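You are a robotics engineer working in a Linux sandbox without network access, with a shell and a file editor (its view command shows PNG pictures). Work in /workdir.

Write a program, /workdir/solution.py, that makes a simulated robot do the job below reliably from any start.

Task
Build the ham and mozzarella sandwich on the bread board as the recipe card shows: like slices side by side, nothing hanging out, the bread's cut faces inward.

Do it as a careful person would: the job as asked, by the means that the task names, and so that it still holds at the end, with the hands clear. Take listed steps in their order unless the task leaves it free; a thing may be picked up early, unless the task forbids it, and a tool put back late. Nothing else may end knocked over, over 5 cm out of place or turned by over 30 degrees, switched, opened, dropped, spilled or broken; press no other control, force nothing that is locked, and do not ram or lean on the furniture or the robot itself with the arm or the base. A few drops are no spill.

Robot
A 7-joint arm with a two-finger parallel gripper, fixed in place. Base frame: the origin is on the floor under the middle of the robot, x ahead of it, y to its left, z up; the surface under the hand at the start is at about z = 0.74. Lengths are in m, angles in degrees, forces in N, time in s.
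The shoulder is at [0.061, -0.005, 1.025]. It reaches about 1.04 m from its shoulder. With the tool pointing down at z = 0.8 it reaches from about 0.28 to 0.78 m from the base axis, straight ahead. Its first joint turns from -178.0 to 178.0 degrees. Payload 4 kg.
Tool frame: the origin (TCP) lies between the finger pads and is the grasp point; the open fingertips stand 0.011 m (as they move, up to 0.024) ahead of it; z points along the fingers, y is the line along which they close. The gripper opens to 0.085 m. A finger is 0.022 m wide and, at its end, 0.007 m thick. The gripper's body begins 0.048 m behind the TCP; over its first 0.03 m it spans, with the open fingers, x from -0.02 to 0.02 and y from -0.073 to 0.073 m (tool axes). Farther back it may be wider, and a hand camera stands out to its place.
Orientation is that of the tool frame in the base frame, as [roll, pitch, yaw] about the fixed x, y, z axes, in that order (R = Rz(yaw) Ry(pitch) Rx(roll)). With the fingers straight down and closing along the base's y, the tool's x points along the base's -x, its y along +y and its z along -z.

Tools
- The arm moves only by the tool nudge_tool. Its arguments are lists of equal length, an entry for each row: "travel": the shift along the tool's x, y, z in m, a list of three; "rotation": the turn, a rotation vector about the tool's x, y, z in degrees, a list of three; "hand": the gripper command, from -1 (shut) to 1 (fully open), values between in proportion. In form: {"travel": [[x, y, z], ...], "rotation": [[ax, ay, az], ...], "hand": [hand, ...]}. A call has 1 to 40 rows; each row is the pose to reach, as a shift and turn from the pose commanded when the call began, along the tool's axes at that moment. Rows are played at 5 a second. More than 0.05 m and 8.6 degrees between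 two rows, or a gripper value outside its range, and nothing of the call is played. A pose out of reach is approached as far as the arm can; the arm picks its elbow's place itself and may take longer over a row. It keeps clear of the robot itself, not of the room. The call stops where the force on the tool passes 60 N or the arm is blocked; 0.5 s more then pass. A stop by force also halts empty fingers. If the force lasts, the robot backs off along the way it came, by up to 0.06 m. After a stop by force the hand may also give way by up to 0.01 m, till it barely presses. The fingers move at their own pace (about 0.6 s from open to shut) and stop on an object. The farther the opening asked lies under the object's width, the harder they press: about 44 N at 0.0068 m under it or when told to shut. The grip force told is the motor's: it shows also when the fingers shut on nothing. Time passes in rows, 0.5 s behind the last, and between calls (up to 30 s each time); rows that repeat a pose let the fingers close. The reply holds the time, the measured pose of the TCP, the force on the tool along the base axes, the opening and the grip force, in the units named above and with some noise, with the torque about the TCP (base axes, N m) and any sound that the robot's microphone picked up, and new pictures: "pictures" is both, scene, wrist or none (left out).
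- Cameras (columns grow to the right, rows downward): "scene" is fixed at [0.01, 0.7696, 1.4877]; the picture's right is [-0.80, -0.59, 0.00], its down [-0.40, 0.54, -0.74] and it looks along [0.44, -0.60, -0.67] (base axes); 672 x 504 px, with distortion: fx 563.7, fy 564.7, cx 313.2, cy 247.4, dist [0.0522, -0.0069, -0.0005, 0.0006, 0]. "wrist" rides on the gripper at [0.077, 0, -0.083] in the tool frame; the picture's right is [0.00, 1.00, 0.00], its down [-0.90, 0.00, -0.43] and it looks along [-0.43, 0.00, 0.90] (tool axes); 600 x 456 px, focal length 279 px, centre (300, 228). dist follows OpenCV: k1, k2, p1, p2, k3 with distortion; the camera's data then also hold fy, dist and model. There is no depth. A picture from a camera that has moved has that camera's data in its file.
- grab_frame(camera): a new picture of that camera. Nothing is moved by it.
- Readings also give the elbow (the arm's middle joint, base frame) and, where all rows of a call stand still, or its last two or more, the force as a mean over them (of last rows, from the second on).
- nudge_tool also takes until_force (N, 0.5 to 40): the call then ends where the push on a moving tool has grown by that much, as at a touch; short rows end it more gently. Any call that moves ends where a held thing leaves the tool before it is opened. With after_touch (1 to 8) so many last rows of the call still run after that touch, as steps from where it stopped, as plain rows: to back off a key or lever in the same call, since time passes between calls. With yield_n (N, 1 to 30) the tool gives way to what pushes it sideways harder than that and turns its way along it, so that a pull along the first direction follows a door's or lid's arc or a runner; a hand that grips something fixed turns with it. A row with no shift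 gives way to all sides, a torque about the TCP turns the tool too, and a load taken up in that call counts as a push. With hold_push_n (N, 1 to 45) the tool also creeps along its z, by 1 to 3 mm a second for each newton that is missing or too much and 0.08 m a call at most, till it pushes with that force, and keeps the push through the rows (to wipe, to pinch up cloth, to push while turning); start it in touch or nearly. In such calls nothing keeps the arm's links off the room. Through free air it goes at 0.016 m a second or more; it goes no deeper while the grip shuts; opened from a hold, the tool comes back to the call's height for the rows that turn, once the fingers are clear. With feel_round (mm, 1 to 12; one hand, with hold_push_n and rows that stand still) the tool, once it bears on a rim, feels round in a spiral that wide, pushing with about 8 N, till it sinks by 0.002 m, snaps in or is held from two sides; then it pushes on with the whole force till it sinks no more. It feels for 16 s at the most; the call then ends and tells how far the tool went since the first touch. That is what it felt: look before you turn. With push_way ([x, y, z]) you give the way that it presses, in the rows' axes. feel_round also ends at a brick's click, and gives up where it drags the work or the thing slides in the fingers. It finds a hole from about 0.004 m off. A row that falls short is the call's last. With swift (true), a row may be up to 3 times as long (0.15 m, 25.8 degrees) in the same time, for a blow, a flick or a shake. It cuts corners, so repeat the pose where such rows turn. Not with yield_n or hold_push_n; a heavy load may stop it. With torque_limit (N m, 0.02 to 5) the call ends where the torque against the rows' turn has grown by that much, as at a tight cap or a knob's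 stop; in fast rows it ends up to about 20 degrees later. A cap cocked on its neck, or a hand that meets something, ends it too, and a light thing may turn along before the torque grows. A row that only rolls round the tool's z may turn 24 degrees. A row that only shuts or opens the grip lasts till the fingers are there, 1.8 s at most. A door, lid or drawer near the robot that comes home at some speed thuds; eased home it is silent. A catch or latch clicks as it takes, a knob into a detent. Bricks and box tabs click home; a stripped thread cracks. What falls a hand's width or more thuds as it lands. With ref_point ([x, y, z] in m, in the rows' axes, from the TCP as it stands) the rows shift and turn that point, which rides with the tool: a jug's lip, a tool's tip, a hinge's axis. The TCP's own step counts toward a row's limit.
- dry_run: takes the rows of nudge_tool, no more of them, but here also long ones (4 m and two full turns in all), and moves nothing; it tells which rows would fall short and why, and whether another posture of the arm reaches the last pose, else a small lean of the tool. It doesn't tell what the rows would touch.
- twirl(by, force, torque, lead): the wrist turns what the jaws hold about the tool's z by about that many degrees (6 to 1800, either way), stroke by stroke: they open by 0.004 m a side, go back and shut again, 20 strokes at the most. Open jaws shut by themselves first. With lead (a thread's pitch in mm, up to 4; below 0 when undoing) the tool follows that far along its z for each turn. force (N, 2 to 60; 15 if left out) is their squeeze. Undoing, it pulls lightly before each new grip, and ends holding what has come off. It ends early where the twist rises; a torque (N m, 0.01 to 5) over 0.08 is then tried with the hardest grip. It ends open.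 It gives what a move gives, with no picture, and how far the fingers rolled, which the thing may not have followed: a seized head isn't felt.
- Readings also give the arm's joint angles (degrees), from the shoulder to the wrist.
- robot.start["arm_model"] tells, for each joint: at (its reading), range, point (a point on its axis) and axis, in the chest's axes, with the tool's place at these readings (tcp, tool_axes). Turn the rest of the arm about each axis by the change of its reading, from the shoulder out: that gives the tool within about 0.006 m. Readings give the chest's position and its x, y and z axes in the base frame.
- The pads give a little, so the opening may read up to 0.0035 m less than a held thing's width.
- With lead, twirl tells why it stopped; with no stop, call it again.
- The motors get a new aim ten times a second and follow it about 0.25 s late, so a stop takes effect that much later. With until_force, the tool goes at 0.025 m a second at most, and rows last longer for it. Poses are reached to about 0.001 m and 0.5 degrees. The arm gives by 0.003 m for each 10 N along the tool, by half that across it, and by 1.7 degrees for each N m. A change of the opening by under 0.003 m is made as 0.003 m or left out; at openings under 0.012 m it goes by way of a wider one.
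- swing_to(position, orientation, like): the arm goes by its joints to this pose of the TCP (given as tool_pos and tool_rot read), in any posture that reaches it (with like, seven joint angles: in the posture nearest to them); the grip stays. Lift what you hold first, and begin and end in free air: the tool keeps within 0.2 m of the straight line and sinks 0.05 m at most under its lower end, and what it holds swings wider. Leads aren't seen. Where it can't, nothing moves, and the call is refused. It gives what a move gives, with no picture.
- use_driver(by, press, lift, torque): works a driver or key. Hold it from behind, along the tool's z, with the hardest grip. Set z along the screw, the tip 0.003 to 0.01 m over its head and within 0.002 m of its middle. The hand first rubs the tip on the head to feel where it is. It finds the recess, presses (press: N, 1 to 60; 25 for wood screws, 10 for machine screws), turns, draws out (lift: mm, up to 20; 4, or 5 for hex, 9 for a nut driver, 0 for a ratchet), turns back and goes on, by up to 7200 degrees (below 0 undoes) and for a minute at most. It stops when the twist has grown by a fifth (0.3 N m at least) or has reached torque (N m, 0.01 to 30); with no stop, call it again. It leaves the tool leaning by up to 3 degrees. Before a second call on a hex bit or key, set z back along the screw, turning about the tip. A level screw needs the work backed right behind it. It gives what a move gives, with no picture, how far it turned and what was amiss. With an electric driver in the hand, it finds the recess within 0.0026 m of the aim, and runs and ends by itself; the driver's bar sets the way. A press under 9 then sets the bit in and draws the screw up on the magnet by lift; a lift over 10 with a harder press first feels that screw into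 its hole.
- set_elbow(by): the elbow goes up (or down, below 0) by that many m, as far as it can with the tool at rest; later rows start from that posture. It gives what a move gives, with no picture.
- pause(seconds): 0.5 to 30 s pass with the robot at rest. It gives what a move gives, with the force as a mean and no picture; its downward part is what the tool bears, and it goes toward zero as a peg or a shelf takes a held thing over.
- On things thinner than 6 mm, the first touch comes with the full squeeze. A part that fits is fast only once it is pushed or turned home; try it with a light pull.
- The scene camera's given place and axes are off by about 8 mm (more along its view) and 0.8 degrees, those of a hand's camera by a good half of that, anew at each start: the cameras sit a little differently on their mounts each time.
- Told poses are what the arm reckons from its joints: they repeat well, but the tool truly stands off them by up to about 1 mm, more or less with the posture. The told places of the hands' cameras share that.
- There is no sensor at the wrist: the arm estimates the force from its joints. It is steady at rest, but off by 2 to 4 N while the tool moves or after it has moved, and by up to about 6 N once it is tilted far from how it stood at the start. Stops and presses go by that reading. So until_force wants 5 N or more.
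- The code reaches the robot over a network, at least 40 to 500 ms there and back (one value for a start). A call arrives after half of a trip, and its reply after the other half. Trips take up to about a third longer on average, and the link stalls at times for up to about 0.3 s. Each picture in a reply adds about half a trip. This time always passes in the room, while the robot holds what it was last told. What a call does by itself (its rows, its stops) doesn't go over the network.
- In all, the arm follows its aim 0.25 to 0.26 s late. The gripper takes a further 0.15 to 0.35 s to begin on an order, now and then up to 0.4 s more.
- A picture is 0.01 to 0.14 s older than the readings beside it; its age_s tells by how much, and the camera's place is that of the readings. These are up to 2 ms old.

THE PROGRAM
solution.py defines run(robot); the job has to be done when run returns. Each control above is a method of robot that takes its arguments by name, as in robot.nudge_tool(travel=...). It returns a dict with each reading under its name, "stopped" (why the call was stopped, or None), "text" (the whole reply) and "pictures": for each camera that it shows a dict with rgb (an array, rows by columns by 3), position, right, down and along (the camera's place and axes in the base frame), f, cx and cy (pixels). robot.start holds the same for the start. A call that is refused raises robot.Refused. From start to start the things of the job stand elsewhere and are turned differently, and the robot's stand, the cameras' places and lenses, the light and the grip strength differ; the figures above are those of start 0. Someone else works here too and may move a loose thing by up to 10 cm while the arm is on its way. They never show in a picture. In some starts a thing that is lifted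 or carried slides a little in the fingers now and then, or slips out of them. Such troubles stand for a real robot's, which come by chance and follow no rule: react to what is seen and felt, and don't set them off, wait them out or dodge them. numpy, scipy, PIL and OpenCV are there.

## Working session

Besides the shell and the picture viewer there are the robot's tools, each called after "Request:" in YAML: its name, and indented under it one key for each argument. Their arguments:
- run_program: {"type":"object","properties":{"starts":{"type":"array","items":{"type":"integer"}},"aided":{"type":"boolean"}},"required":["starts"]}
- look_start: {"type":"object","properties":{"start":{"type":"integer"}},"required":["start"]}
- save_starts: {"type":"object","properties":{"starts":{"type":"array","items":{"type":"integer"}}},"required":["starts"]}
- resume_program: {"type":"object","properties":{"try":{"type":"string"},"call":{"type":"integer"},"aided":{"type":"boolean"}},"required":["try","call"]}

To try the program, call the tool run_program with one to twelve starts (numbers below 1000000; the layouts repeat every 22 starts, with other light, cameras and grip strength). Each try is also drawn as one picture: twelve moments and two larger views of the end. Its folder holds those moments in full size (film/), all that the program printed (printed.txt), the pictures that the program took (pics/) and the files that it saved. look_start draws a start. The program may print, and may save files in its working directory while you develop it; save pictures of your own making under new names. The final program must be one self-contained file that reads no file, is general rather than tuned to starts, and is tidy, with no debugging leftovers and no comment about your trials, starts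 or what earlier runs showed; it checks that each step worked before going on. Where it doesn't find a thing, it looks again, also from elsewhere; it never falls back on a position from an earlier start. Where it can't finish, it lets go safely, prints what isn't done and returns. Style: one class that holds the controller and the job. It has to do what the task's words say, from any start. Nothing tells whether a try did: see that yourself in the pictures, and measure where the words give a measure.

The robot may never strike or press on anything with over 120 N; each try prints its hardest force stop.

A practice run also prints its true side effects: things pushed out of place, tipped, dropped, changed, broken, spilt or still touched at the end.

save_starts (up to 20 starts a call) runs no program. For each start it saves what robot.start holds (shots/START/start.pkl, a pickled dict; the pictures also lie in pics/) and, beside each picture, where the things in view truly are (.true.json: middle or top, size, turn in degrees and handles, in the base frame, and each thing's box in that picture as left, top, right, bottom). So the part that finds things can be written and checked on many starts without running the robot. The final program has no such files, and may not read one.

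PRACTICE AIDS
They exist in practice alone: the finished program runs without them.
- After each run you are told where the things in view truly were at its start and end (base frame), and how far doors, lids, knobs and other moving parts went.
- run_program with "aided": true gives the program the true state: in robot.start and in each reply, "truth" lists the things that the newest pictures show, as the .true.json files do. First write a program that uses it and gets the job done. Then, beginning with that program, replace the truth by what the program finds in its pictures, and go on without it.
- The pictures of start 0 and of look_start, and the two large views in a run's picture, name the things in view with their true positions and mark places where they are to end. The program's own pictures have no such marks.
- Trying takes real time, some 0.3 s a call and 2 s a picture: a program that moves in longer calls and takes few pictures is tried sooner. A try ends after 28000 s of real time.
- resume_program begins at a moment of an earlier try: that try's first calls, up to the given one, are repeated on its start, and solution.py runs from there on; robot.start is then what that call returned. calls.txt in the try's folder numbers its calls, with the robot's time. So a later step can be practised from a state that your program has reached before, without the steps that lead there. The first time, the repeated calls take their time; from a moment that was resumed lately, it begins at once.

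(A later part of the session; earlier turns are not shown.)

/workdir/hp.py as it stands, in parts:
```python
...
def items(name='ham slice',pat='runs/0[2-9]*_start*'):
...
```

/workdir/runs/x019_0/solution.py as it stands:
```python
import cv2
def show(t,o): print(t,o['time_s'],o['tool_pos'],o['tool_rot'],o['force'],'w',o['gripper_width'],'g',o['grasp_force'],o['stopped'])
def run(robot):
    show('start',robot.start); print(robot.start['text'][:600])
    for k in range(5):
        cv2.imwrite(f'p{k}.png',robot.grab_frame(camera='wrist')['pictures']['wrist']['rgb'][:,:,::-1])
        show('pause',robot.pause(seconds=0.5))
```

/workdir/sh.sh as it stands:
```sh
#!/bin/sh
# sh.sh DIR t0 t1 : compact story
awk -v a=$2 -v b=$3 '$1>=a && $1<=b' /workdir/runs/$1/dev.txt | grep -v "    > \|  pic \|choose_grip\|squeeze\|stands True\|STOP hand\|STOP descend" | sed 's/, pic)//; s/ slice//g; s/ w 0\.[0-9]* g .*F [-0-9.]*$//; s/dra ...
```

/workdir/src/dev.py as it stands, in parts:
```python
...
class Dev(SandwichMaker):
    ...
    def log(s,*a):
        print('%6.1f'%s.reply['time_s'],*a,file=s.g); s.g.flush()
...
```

```bash
cd /workdir; sed -n 660,980p src/sol.py
```

```text
        if name in SHEETS:
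            return self.reply['gripper_width'] > 0.0012
        return self.reply['grasp_force'] > 0.6 or self.squeeze() > 0.25

    def in_hand(self, picture, name, grip, z):
        """How far ahead of the fingertips, which are at height z, the held piece's middle is; None if it is not
        held as it should be."""
        handling = HANDLING[name]
        tcp, rotation = self.pose()
        tips = (tcp + rotation.apply([0, 0, self.tip(self.opening)]))[:2]
        if not self.feels(name):
            return None
        if name in SHEETS or name == MOZZARELLA:
            return 0
        guess = Sighting(name, tips, grip.heading, z - handling.tips, 0.9 if name in (BOTTOM, TOP) else 0.98)
        for raised, ahead in product((0, 0.011), (0, 0.008, -0.008, 0.016, -0.016)):
            piece = self.trace(picture, guess._replace(xy=tips + ahead * self.way(grip.heading),
                                                       base=guess.base + raised))
            if piece:
                slid = self.local(piece.xy, guess)[0]
                return slid if abs(slid) > 0.0035 else 0
        return None

    def set_down(self, name, grip, floor):
        """Lays the held piece on a surface so that the grip is at its place, lets go and lifts the hand."""
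        handling = HANDLING[name]
        if name in SHEETS:
            self.drape(grip, floor, SHEETS[name].drop)
        else:
            self.move(grip, max(self.headroom(grip.xy), floor + 0.018) + handling.tips, step=0.03, within=0.0007)
            self.move(grip, floor + handling.tips + 0.0008, step=0.005, within=0.002)
            self.hand(handling.wide)
        self.holding = None
        self.rise(0.04)

    def drape(self, grip, floor, drop):
        """Lowers a hanging sheet while moving toward its pinched end, so that it unrolls flat, and lets that end go."""
        way, rotation = grip.side * self.way(grip.heading - 90), self.attitude(grip.heading, grip.tilt)
        end = grip.xy - 0.0095 * way

        def row(along, height, opening=0.0):
            return self.over(grip._replace(xy=end + along * way), floor + height, opening), rotation, opening

        self.move(grip._replace(xy=end - 0.04 * way), floor + FLAP + 0.005, step=0.03, within=0.0007)
        self.play([row(along, height) for along, height in np.linspace((-0.04, FLAP - 0.002), (0, drop), 11)])
        self.play([row(opening / 3, drop, opening) for opening in np.repeat([0.014, 0.028], 3)])
        self.hand(0.028)

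    def overhang(self, piece):
        """How far a piece stands out over the roll's edge at the most, its outermost point and the way out there."""
        edge, outward = self.outline(LOOKS[TOP])
        edge, outward = self.put(edge, self.roll.xy, self.roll.yaw), self.put(outward, 0, self.roll.yaw)
        points = self.put(self.outline(LOOKS[piece.name])[0], piece.xy, piece.yaw)
        beyond = points @ outward.T - (edge * outward).sum(1)
        point, way = np.unravel_index(beyond.argmax(), beyond.shape)
        return beyond.max(), points[point], outward[way]

    def tuck_in(self, piece):
        """Pushes a leaf that stands out back over the roll, with the side of the shut fingers."""
        beyond, point, outward = self.overhang(piece)
        heading = self.nearest(self.bearing(outward) + 90, self.azimuth(point))
        start, end = (Grip(point + (FINGER_THICKNESS + gap) * outward, heading, 0, 0) for gap in (0.01, -beyond))
        self.hand(0)
        self.move(start, self.headroom(point))
        if self.descend(start, piece.base - 0.004) < 0.003:
            self.move(end, piece.base - 0.004, step=0.003, within=0.001)
            self.move(start, piece.base - 0.004, step=0.005)
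        self.rise(0.04)
        self.layings[len(self.laid)] += 1

    def stands(self, picture, thing):
        """Whether a thing is still where it was."""
        again = self.trace(picture, thing)
        if thing.name == BOARD or again and thing.name not in SHEETS:
            return bool(again) and np.linalg.norm(again.xy - thing.xy) < 0.005
        inside = self.put(self.outline(LOOKS[thing.name])[0] * 0.5, thing.xy, thing.yaw)
        return self.share(picture, thing.name, inside, thing.base + HANDLING[thing.name].height) > 0.7

    def lies_rumpled(self, picture):
        """Whether a sheet that shows no clear outline still covers its seat without hanging out."""
        return self.stands(picture, self.seat()) and not self.hangs_out(picture, self.seat())

    def hangs_out(self, picture, piece):
        """Whether the piece's colour shows well beyond the roll."""
        shape, outward = self.outline(LOOKS[BOTTOM])
        beyond = self.put(shape + outward * 0.016, self.roll.xy, self.roll.yaw)
        return self.share(picture, piece.name, beyond, piece.base) > 0.03

    def bare(self, picture):
        """The part of the roll's place where the board shows."""
        shape = self.outline(LOOKS[BOTTOM])[0]
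        inside = self.put(np.vstack([shape * 0.4, shape * 0.8]), self.roll.xy, self.roll.yaw)
        return self.share(picture, BOARD, inside, self.level())

    def stack_stands(self, picture):
        return self.stands(picture, self.laid[-1]) if self.laid else self.bare(picture) > 0.7

    def carry(self, piece, grip, floor):
        """Carries the held piece to beside its seat, checks hand and stack from there, and lays it."""
        name, seat = piece.name, self.seat()
        goal = self.laying_grip(grip, seat)
        lift = FLAP if name in SHEETS else HANDLING[name].tips
        self.holding = name, grip, floor
        watched = self.laid[-1].xy if name in SHEETS else self.roll.xy
        stops = self.put(np.array([[-0.03, 0.08], [-0.03, -0.08]]), watched, goal.heading)
        beside = min((goal._replace(xy=xy) for xy in stops),
                     key=lambda stop: np.linalg.norm(stop.xy - SHOULDER[:2]) + 0.2 * np.linalg.norm(stop.xy - grip.xy))
        low, high = self.headroom(grip.xy) + lift, self.headroom(seat.xy) + lift
        self.move(grip, low, step=0.015)
        if self.in_hand(self.snap(), name, grip, low) is None:
            self.failed.append(grip)
            self.give_back()
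            return
        if not self.near_stack(grip.xy):
            gate = goal._replace(xy=self.roll.xy + 0.17 * self.way(self.bearing(grip.xy - self.roll.xy)))
            self.move(gate, low, step=0.03)
            self.move(gate, high, step=0.015)
        self.move(beside, high, step=0.03, within=0.001)
        picture = self.snap()
        ahead = self.in_hand(picture, name, beside, high)
        if ahead is None:
            if not self.feels(name):
                self.spots[name][:0] = beside.xy, (beside.xy + grip.xy) / 2
            self.give_back()
        elif not self.reviewed and not self.stack_stands(picture):
            self.give_back()
            self.review()
        else:
            self.set_down(name, goal._replace(xy=goal.xy - ahead * self.way(goal.heading)), seat.base)
            self.spots[name][0] = seat.xy
            self.layings[len(self.laid)] += 1
            self.failed, self.reviewed = [], False
            if not self.stands(self.view(seat.xy, 0.09), self.board):
                self.spots[name][0] = self.follow_board(seat).xy

    def give_back(self):
        """Sets what is still held down where it was taken from; opens the hand if it is empty."""
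        name, grip, floor = self.holding
        lift = FLAP if name in SHEETS else HANDLING[name].tips
        if self.feels(name):
            self.move(grip, max(self.headroom(self.pose()[0][:2]), self.headroom(grip.xy)) + lift, step=0.03)
            self.set_down(name, grip, floor)
        self.holding = None
        self.hand(OPEN)

    def drag(self, piece):
        """Presses lightly on a piece that lies too far out or hemmed in and draws it to free room within reach."""
        handling, azimuth = HANDLING[piece.name], self.azimuth(piece.xy)
        top = piece.base + handling.height
        grip = self.stance(Grip(piece.xy + 0.01 * self.way(azimuth), azimuth, 10, 0), top, 50)
        if not grip:
            raise RuntimeError(f'the {piece.name} lies out of reach')
        picture = self.view(piece.xy - 0.03 * self.way(azimuth), 0.16)
        if self.recheck(picture, piece, 0.008) is None:
            return
        clutter, (shape, outward) = self.clutter(picture, piece), self.outline(LOOKS[piece.name])
        aslant = self.nearest(azimuth - piece.yaw, 0) if piece.name == COURGETTE else 0

        def cost(option):
            shift, turn = option
            later = Grip(piece.xy + shift, self.nearest(piece.yaw + turn, azimuth), handling.tilt * 0.75, 0)
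            border = np.array([self.put(shape + outward * 0.007, piece.xy + shift * part, piece.yaw + turn * part)
                               for part in (0.5, 0.75, 1, 1)])
            blocked = sum(weight * np.sum(self.sample(picture, clutter, points, piece.base)
                                          + 2 * self.walls(piece, points))
                          for points, weight in ((border, 0.006), (self.footprints(later, handling), 0.002)))
            excess = self.overreach(self.over(later, piece.base, 0), self.attitude(later.heading, later.tilt))
            return blocked + 15 * max(excess + 0.006, 0) + np.linalg.norm(shift) + abs(turn) / 1000

        shift, turn = min(((distance * self.way(veer), np.clip(aslant, -most, most)) for most in (0, 10, 20)
                           for distance in np.arange(0.02, 0.12, 0.01) for veer in range(0, 360, 12)), key=cost)
        goal = grip._replace(xy=piece.xy + shift + 0.01 * self.way(azimuth + turn), heading=azimuth + turn)
        self.opening = 0.018
        self.move(grip, max(self.headroom(grip.xy), top + 0.012))
        top = self.touch(grip, top)
        leans = top > piece.base + handling.height + 0.002
        if not leans:
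            self.rise(-0.0015)
        if leans or piece.name in SHEETS:
            # A sheet needs a firm press, and a piece that leans on something sinks as it comes off.
            self.play(self.path(self.over(goal, top, self.opening), goal.heading, goal.tilt, 0.003), hold_push_n=4)
        else:
            self.move(goal, top - 0.0005, step=0.006)
        self.rise(0.03)
        self.spots[piece.name][0], self.failed = piece.xy + shift, []

    # The job

    def slack(self):
        """By what factor the next piece's tolerances are widened; it grows each time the piece is laid anew."""
        return 1 + 0.4 * max(self.layings[len(self.laid)] - 1, 0)

    def sticks_out(self, piece):
        """Whether a piece is a leaf on the stack that stands out over the roll's edge."""
        return piece.name == ROCKET and self.on_stack(piece.xy) and self.overhang(piece)[0] > OVERHANG * self.slack()

    def seated(self, piece):
        handling, seat = HANDLING[piece.name], self.seat()
        return (np.linalg.norm(piece.xy - seat.xy) < handling.off * self.slack() and not self.sticks_out(piece)
                and abs(self.nearest(piece.yaw - seat.yaw, 0)) <= handling.askew * self.slack())

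    def accept(self, piece, picture):
        """Counts a piece as laid; its like, if it has been pushed off its own seat, is to be laid again."""
        self.spots[piece.name].pop(0)
        if self.laid and self.laid[-1].name == piece.name and piece.name != HAM and not self.stack_stands(picture):
            self.spots[piece.name].insert(0, self.laid.pop().xy)
        self.laid.append(piece)
        self.failed = []
        if piece.name == BOTTOM:
            self.roll = piece._replace(yaw=self.nearest(piece.yaw, self.roll.yaw))

    def move_along(self, before, after, piece):
        """Notes that the stack has moved as a thing did; returns where that leaves a piece on it."""
        turn = self.nearest(after.yaw - before.yaw, 0)
        piece, self.roll, *self.laid = (
            part._replace(xy=self.put(part.xy - before.xy, after.xy, turn), yaw=part.yaw + turn)
            for part in [piece, self.roll] + self.laid)
        return piece

    def follow_board(self, piece):
        """Finds the board again and notes how it has moved; returns where that leaves a piece on it."""
        before, (self.board, _) = self.board, self.locate(BOARD)
        if np.linalg.norm(self.board.xy - before.xy) < 0.004:
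            return piece
        return self.move_along(before, self.board, piece)

    def review(self):
        """Finds board and stack again after they have been moved, and takes off the list what is no longer laid."""
        self.reviewed = True
        if not self.laid:
            self.find_board()
            return
        self.follow_board(self.roll)
        while self.laid:
            last, picture = self.laid[-1], self.view(self.roll.xy, 0.13)
            if self.stack_stands(picture):
                return
            moved = self.bare(picture) > 0.15 and self.search(picture, last.name, last.xy, 0.11, last.base)
            if moved:
                self.move_along(last, min(moved, key=lambda piece: np.linalg.norm(piece.xy - last.xy)), last)
                return
            self.spots[last.name].insert(0, self.laid.pop().xy)

    def advance(self):
        """Looks for the recipe's next piece and brings it one step nearer to lying on its seat."""
        name = RECIPE[len(self.laid)][0]
        piece, picture = self.locate(name)
        if self.seated(piece):
            self.accept(piece, picture)
            return
        self.tries[len(self.laid)] += 1
        if self.tries[len(self.laid)] > TRIES:
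            raise RuntimeError(f'the {name} will not come to lie on its seat')
        if self.sticks_out(piece):
            self.tuck_in(piece)
            return
        grip = self.choose_grip(piece, picture)
        if not grip or len(self.failed) >= 2 + 2 * (name in SHEETS) and not self.on_stack(piece.xy):
            self.drag(piece)
            return
        lowered = self.lower_around(piece, grip)
        if lowered and self.close_on(piece, *lowered):
            self.carry(piece, *lowered)
        elif lowered:
            self.failed.append(grip)
            self.hand(HANDLING[name].wide)
            self.rise(0.04)

    def withdraw(self):
        """Lets go of what is held and lifts the hand clear."""
        try:
            if self.holding:
                self.give_back()
            self.hand(min(self.opening + 0.02, OPEN))
            self.rise(0.06)
            spot = SHOULDER[:2] + 0.45 * self.way(self.azimuth(self.pose()[0]))
            self.move(Grip(spot, self.azimuth(spot), 0, 0), self.table + 0.26)
        except (RuntimeError, self.robot.Refused) as trouble:
            print(f'The hand could not be withdrawn: {trouble}.')

    def run(self):
        try:
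            self.prepare()
            while len(self.laid) < len(RECIPE):
                self.advance()
            picture = self.view(self.roll.xy, 0.13)
            untidy = {piece.name for piece in self.laid if piece.name in SHEETS and self.hangs_out(picture, piece)}
            print(f'Not done: {" and ".join(untidy)} hanging out.' if untidy else 'The sandwich is built.')
        except (RuntimeError, self.robot.Refused) as trouble:
            print(f'Stopped: {trouble}. Not laid: {", ".join(name for name, _ in RECIPE[len(self.laid):])}.')
        self.withdraw()


def run(robot):
    SandwichMaker(robot).run()
```

```bash
cd /workdir; ./sh.sh 054_start1 230 700; echo; ./sh.sh 054_start136 620 720; cat wk.py; ls runs/054_start1 | head -20
```

```text
 232.6 L[.6229 .3181] yaw 86 b.7554 fit 1.00 | true-[ .9 -.1] z .759 tilt 0>; 244.0 touch .7553; 244.0 lowered; 254.1 close_on True; 255.8 in_hand 0 true-[ .2 -.4] z .796 tilt 1; 255.8 RESULT held courgette edge -11 turn 0 tries 2 took 26; 265.5 DROP courgette edge -27 turn 0; 268.1 L[.6068 .303 ] yaw 83 b.7554 fit 1.00 | true-[ 6.2 -1.5] z .766 tilt 16>; 271.6 lower_around None; 276.8 L[.6064 .3022] yaw 83 b.7554 fit 1.00 | true-[ 7.1 -1.8] z .766 tilt 16>; 287.1 touch .7554; 287.1 lowered; 305.3 close_on True; 307.0 in_hand .0038 true-[17.1 -0. ] z .792 tilt 51; 313.1 in_hand -.0063 true-[18.2 .2] z .792 tilt 31; 313.1 set_down > (courgette, <G [.5769 .2042] h 85 t 0 s 0>, .7734); 331.9 L[.5719 .2234] yaw 78 b.7734 fit .89 | true-[ 3.8 -.3] z .773 tilt 22>; 338.0 lowered; 423.0 close_on False; 431.7 L[.5628 .2265] yaw 55 b.7734 fit 1.00 | true-[-5.1 4.8] z .759 tilt 0>; 436.7 lowered; 520.2 close_on False; 528.1 L[.5616 .2271] yaw 55 b.7734 fit 1.00 | true-[-4.9 3.5] z .759 tilt 0>; 533.1 lowered; 616.1 close_on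 False; 623.9 L[.5615 .2271] yaw 56 b.7734 fit 1.00 | true-[-4.8 3.3] z .759 tilt 0>; 629.3 lowered;


 621.3 in_hand .0036 true-[.2 1.1] z .788 tilt 0; 631.2 DROP roll top edge 13 turn -0; 669.8 survey 90 {'roll top': '()'}; 691.3 survey 0 {'roll top': '()'}; 712.9 survey -90 {'roll top': '()'}; 712.9 RESULT FAILED roll top edge 13 turn -0 tries 1 took 82;

import sys,glob,cv2,numpy as np
# wk.py cols size x0 y0 x1 y1 dir:n,n,n ...   (dev pictures wNNN.png)
n,sz,x0,y0,x1,y1=map(int,sys.argv[1:7]); t=[]
for a in sys.argv[7:]:
    d,ks=a.split(':')
    for k in ks.split(','):
        im=cv2.imread(f'runs/{d}/w{int(k):03d}.png')[y0:y1,x0:x1]
        im=cv2.resize(im,(sz,sz*(y1-y0)//(x1-x0)),interpolation=cv2.INTER_AREA if sz<x1-x0 else cv2.INTER_CUBIC)
        cv2.putText(im,d[-3:]+' '+k,(4,16),0,0.5,(255,0,255),1); t.append(im)
while len(t)%n: t.append(np.zeros_like(t[0]))
cv2.imwrite('my/a.png',np.vstack([np.hstack(t[i:i+n]) for i in range(0,len(t),n)]))
calls.txt
dev.txt
film
film.png
log.jsonl
pics
printed.txt
solution.py
w000.png
w001.png
w002.png
w003.png
w004.png
w005.png
w006.png
w007.png
w008.png
w009.png
w010.png
w011.png
```

```bash
cd /workdir; cat exp/dp.py; cat src/dev.py; cat mk.sh
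```

```text
RECIPE = ((BOTTOM, 0), (COURGETTE, 0), (TOMATO, 0.029), (TOMATO, 0.029), (MOZZARELLA, 0.029), (MOZZARELLA, 0.029), (TOP, 0))
DROPS = globals().get('DROPS', [1, 2, 1, 1, 1, 1, 3])
class Drop(Dev):
    def __init__(s, robot):
        super().__init__(robot); s.done=Counter(); s.home={}; s.rng=None; s.note=None
    def edge(s, xy):
        q=np.abs(s.local(xy,s.board))-[0.14,0.09]
        return np.linalg.norm(np.maximum(q,0))+min(q.max(),0)
    def result(s, word):
        if s.note: s.log('RESULT',word,s.note,'tries',s.tries[len(s.laid)],'took %.0f'%(s.reply['time_s']-s.t0)); s.note=None
    def accept(s,p,pic):
        s.result('laid'); super().accept(p,pic)
    def carry(s, piece, grip, floor):
        n=len(s.laid); name=piece.name
        if s.rng is None: s.rng=np.random.default_rng(int(s.board.xy[0]*1e7)%100000)
        if s.done[n]>=DROPS[n]: return super().carry(piece,grip,floor)
        lift=HANDLING[name].tips; s.holding=(name,grip,floor)
        low,high=s.headroom(grip.xy)+lift,s.headroom(s.roll.xy)+lift
        s.move(grip,low,step=0.015)
        if s.in_hand(s.snap(),name,grip,low) is None:
            s.failed.append(grip); s.give_back(); return
        s.result('held'); s.done[n]+=1; s.home.setdefault(n,grip)
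        r=s.rng; u=r.random(); want=r.uniform(-.012,.028) if u<.5 else r.uniform(.028,.11) if u<.8 else r.uniform(-.04,-.012)
        way=s.way(s.bearing(s.home[n].xy-s.roll.xy)+r.uniform(-15,15))
        ds=np.arange(.04,.4,.001); d=ds[np.argmin([abs(s.edge(s.roll.xy+k*way)-want) for k in ds])]
        xy=s.roll.xy+d*way; goal=s.laying_grip(s.home[n],s.seat())
        part=1 if d<.17 else np.clip(1-(d-.17)/(np.linalg.norm(s.home[n].xy-s.roll.xy)-.17),0,1)
        at=grip._replace(xy=xy,heading=s.home[n].heading+part*s.nearest(goal.heading-s.home[n].heading,0,360))
        z=high if d<.165 else s.table+.037+lift
        s.move(grip,max(low,high),step=.03); s.move(at,max(low,high),step=.03); s.move(at,z,step=.015)
        s.hand(HANDLING[name].wide); s.holding=None; s.rise(.03,.03); s.hand(OPEN)
        s.note='%s edge %.0f turn %.0f'%(name,want*1e3,s.nearest(at.heading-s.board.yaw,0)); s.t0=s.reply['time_s']
        s.log('DROP',s.note)
        s.tries[n]=1
        s.spots[name][:0]=s.roll.xy+.085*way,(s.roll.xy+.085*way+s.home[n].xy)/2
    def withdraw(s):
        s.result('FAILED'); super().withdraw()
def run(robot):
    Drop(robot).run()


import json, sys, time
class Dev(SandwichMaker):
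    def __init__(s, robot):
        super().__init__(robot); s.k=0; s.f=open('log.jsonl','w'); s.g=open('dev.txt','w'); s.truth=[]
    def log(s,*a):
        print('%6.1f'%s.reply['time_s'],*a,file=s.g); s.g.flush()
    def stack(s):
        f=sys._getframe(2); o=[]
        while f and len(o)<3:
            if f.f_code.co_name not in o+['<genexpr>','wrap']: o.append(f.f_code.co_name)
            f=f.f_back
        return '<'.join(o)
    def snap(s):
        o=s.robot.grab_frame(camera='wrist'); c=o['pictures']['wrist']; s.truth=o.get('truth') or []
        cv2.imwrite(f'w{s.k:03d}.png',c['rgb'][:,:,::-1]); r=s.reply
        tag=s.stack()+' '+(RECIPE[len(s.laid)][0] if len(s.laid)<len(RECIPE) else 'end')
        s.f.write(json.dumps(dict(k=s.k,tag=tag,truth=s.truth,mount=s.mount.tolist(),cam={a:(b.tolist() if hasattr(b,'tolist') else b) for a,b in c.items() if a!='rgb'},tool=[r['tool_pos'],r['tool_rot'],r['gripper_width'],r['grasp_force']],t=r['time_s']))+'\n'); s.f.flush()
        s.log('  pic',s.k,tag); s.k+=1
        return s.develop(c,*s.pose(),r['gripper_width'])
    def tru(s,p):
        T=[t for t in s.truth if t['name']==p.name]
        if not T: return 'no truth'
        t=min(T,key=lambda t:np.linalg.norm(t['centre'][:2]-p.xy)); y=t.get('yaw',0)
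        if 'own_corners' in t:
            q=np.array(t['own_corners']); e=max([q[1]-q[0],q[2]-q[1]],key=np.linalg.norm); y=s.bearing(e)
        return 'true-%s yaw %.0f z %.3f %s'%(np.round(s.local(np.array(t['centre'][:2]),p)*1000,1),s.nearest(y-p.yaw,0) if p.name[0] not in 'tm' else 0,t['centre'][2],' '.join('%s %s'%(k,t[k]) for k in('tilt','lies_open') if k in t))
    def fmt(s,v):
        if isinstance(v,Picture): return 'pic'
        if isinstance(v,Sighting): return '<%s %s yaw %.0f base %.4f fit %.2f | %s>'%(v.name,np.round(v.xy,4),v.yaw,v.base,v.fit,s.tru(v))
        if isinstance(v,Grip): return '<G %s h %.0f t %.0f s %d>'%(np.round(v.xy,4),v.heading,v.tilt,v.side)
        if isinstance(v,(tuple,list)): return '('+', '.join(map(s.fmt,v))+')'
        if isinstance(v,float): return '%.4f'%v
        if isinstance(v,np.ndarray): return str(np.round(v,4))
        return str(v)
    def play(s,rows,**o):
        try: return super().play(rows,**o)
        finally:
            r=s.reply
            s.log('   >',s.stack(),len(rows),'miss',np.round((np.array(r['tool_pos'])-rows[-1][0])*1000,1),'F',r['force'][2],'cmd %.1f w %.1f g'%(rows[-1][2]*1000,r['gripper_width']*1000),r['grasp_force'])
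            if r['stopped']: s.log('  STOP',s.stack(),r['stopped'][:70],r['tool_pos'],r['force'],r['gripper_width'],r['grasp_force'])
            for l in r['text'].split('\n'):
                if 'reach' in l or 'sound' in l or 'heard' in l or 'short' in l: s.log('  TEXT',s.stack(),l[:200])
    def accept(s,p,pic):
        s.log('ACCEPT',s.fmt(p),'SEAT',s.tru(s.seat())); super().accept(p,pic)
    def calibrate(s):
        r=super().calibrate(); s.log('calibrate',r,np.round(s.mount[:3]*1000,1),np.round(np.degrees(s.mount[3:]),2),'table',s.table); return r
    def survey(s,w,turn=90):
        super().survey(w,turn); s.log('survey',turn,{n:s.fmt(s.spots[n]) for n in w})
    def in_hand(s,pic,name,grip,z):
        r=super().in_hand(pic,name,grip,z); tcp,R=s.pose()
        s.log('in_hand',s.fmt(r),'w',s.reply['gripper_width'],'g',s.reply['grasp_force'],'z %.4f'%z,s.tru(Sighting(name,(tcp+R.apply([0,0,s.tip(s.opening)]))[:2],grip.heading,z))); return r
def _wrap(n,args):
    def wrap(s,*a,**k):
        if args: s.log(n,'>',s.fmt(a))
        r=getattr(SandwichMaker,n)(s,*a,**k)
        if not args: s.log(n,s.fmt(r),'w',s.reply['gripper_width'],'g',s.reply['grasp_force'],'F',s.reply['force'][2])
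        return r
    setattr(Dev,n,wrap)
for n in 'locate choose_grip lower_around close_on stands squeeze touch lies_rumpled hangs_out'.split(): _wrap(n,0)
for n in 'tuck_in give_back review drag follow_board move_along set_down'.split(): _wrap(n,1)
def run(robot):
    Dev(robot).run()
#!/bin/sh
cd /workdir; if [ "$1" = final ]; then cp src/sol.py solution.py; else cat src/sol.py src/dev.py > solution.py; fi; python3 -c "import solution"
```

```bash
cd /workdir; python3 - <<'E'
import json
L=[json.loads(l) for l in open('runs/054_start136/log.jsonl')]
for d in L:
    if d['t']>625:
        for t in d['truth']:
            if t['name']=='roll top': print(d['k'],d['t'],{k:v for k,v in t.items() if k in('centre','tilt','yaw')}); 
        if d['t']>650: break
for st in (0,5):
    L=[json.loads(l) for l in open(f'runs/054_start{st}/log.jsonl')]
    last=None
    for d in L:
        M=sorted([tuple(round(x,3) for x in t['centre']) for t in d['truth'] if t['name'].startswith('mozz') and t['centre'][2]>0.78])
        if M!=last and len(M)==2: print(st,d['k'],round(d['t']),d['tag'],M); last=M
E
grep ACCEPT runs/054_start0/dev.txt runs/054_start5/dev.txt | cut -c1-230
```

```text
91 632.5 {'centre': [0.502, 0.369, 0.752], 'yaw': 161.0, 'tilt': 180}
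92 636.0 {'centre': [0.502, 0.369, 0.752], 'yaw': 161.0, 'tilt': 180}
93 639.4 {'centre': [0.502, 0.369, 0.752], 'yaw': 161.0, 'tilt': 180}
94 642.8 {'centre': [0.502, 0.369, 0.752], 'yaw': 161.0, 'tilt': 180}
95 646.0 {'centre': [0.502, 0.369, 0.752], 'yaw': 161.0, 'tilt': 180}
96 649.2 {'centre': [0.502, 0.369, 0.752], 'yaw': 161.0, 'tilt': 180}
97 651.6 {'centre': [0.502, 0.369, 0.752], 'yaw': 161.0, 'tilt': 180}
0 81 498 carry<advance<run mozzarella slice [(0.532, 0.061, 0.783), (0.541, 0.267, 0.794)]
0 82 502 carry<advance<run mozzarella slice [(0.458, 0.217, 0.813), (0.541, 0.267, 0.794)]
0 83 512 view<carry<advance mozzarella slice [(0.538, 0.212, 0.794), (0.541, 0.267, 0.794)]
0 113 755 view<carry<advance roll top [(0.538, 0.194, 0.794), (0.54, 0.268, 0.794)]
0 116 769 carry<advance<run roll top [(0.539, 0.191, 0.794), (0.54, 0.268, 0.794)]
5 87 579 carry<advance<run mozzarella slice [(0.536, -0.162, 0.781), (0.552, 0.271, 0.794)]
5 91 616 carry<advance<run mozzarella slice [(0.469, 0.216, 0.808), (0.552, 0.271, 0.794)]
5 92 628 view<carry<advance mozzarella slice [(0.55, 0.212, 0.794), (0.552, 0.271, 0.794)]
5 103 714 view<locate<advance roll top [(0.552, 0.272, 0.794), (0.556, 0.217, 0.794)]
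5 121 844 view<carry<advance roll top [(0.554, 0.279, 0.794), (0.556, 0.217, 0.794)]
5 124 858 carry<advance<run roll top [(0.554, 0.28, 0.794), (0.557, 0.217, 0.794)]
runs/054_start0/dev.txt: 132.7 ACCEPT <roll bottom [0.5392 0.2399] yaw 86 base 0.7559 fit 1.00 | true-[-0.9  0.1] yaw -0 z 0.765 tilt 0> SEAT true-[ 8.3 -0. ] yaw 0 z 0.765 tilt 0
runs/054_start0/dev.txt: 236.1 ACCEPT <courgette slice [0.5398 0.2396] yaw 87 base 0.7739 fit 1.00 | true-[-0.6  0.7] yaw 0 z 0.778 tilt 0> SEAT true-[-0.9  0.1] yaw 1 z 0.778 tilt 0
runs/054_start0/dev.txt: 292.2 ACCEPT <tomato slice [0.5409 0.2683] yaw -0 base 0.7809 fit 1.00 | true-[-0.9 -1.3] yaw 0 z 0.785 tilt 0> SEAT true-[-1.9  0.8] yaw 0 z 0.785 tilt 0
runs/054_start0/dev.txt: 386.5 ACCEPT <tomato slice [0.5377 0.2127] yaw -0 base 0.7809 fit 1.00 | true-[-0.7 -0.7] yaw 0 z 0.785 tilt 0> SEAT true-[1.  0.4] yaw 0 z 0.785 tilt 0
runs/054_start0/dev.txt: 444.8 ACCEPT <mozzarella slice [0.5414 0.2687] yaw 0 base 0.7889 fit 1.00 | true-[-0.4 -1.7] yaw 0 z 0.794 > SEAT true-[-1.8 -0.2] yaw 0 z 0.794 
runs/054_start0/dev.txt: 513.5 ACCEPT <mozzarella slice [0.5392 0.2136] yaw 0 base 0.7889 fit 0.96 | true-[-1.2 -1.6] yaw 0 z 0.794 > SEAT true-[ 1.1 -0.6] yaw 0 z 0.794 
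runs/054_start0/dev.txt: 782.3 ACCEPT <roll top [0.5396 0.239 ] yaw 87 base 0.7974 fit 0.86 | true-[-2.1  0.5] yaw -0 z 0.811 tilt 0> SEAT true-[-2.9 -0. ] yaw 1 z 0.811 tilt 0
runs/054_start5/dev.txt: 131.8 ACCEPT <roll bottom [0.5505 0.2408] yaw 86 base 0.7558 fit 1.00 | true-[-0.8  0.4] yaw -0 z 0.765 tilt 0> SEAT true-[ 7.6 -0.1] yaw 1 z 0.765 tilt 0
runs/054_start5/dev.txt: 344.2 ACCEPT <courgette slice [0.5508 0.239 ] yaw 86 base 0.7738 fit 1.00 | true-[-1.  -0.2] yaw -0 z 0.778 tilt 0> SEAT true-[-2.8 -0.7] yaw -0 z 0.778 tilt 0
runs/054_start5/dev.txt: 414.2 ACCEPT <tomato slice [0.553  0.2675] yaw 0 base 0.7808 fit 1.00 | true-[-1.  -0.5] yaw 0 z 0.785 tilt 0> SEAT true-[-2.8  0.2] yaw 0 z 0.785 tilt 0
runs/054_start5/dev.txt: 484.2 ACCEPT <tomato slice [0.5495 0.2126] yaw 0 base 0.7808 fit 1.00 | true-[-0.5 -0.6] yaw 0 z 0.785 tilt 0> SEAT true-[ 0.2 -0.5] yaw 0 z 0.785 tilt 0
runs/054_start5/dev.txt: 561.9 ACCEPT <mozzarella slice [0.5533 0.2721] yaw 0 base 0.7888 fit 1.00 | true-[-1.3 -1.1] yaw 0 z 0.794 > SEAT true-[1.2 0.5] yaw 0 z 0.794 
runs/054_start5/dev.txt: 628.8 ACCEPT <mozzarella slice [0.5508 0.2124] yaw -0 base 0.7888 fit 0.93 | true-[-0.8 -0.4] yaw 0 z 0.794 > SEAT true-[ 0.2 -1.5] yaw 0 z 0.794 
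runs/054_start5/dev.txt: 871.8 ACCEPT <roll top [0.5566 0.2465] yaw 86 base 0.7973 fit 0.92 | true-[-1.6  0.5] yaw 1 z 0.811 tilt 0> SEAT true-[-1.1  0.1] yaw 1 z 0.811 tilt 0
```

```bash
cd /workdir; cp src/sol.py src/sol_055.py; ./mk.sh final; cmp solution.py src/sol.py && echo same; awk 'length>120' solution.py | wc -l; python3 -m pyflakes solution.py 2>&1 | head
```

```text
same
0
python3.13: No module named pyflakes
```

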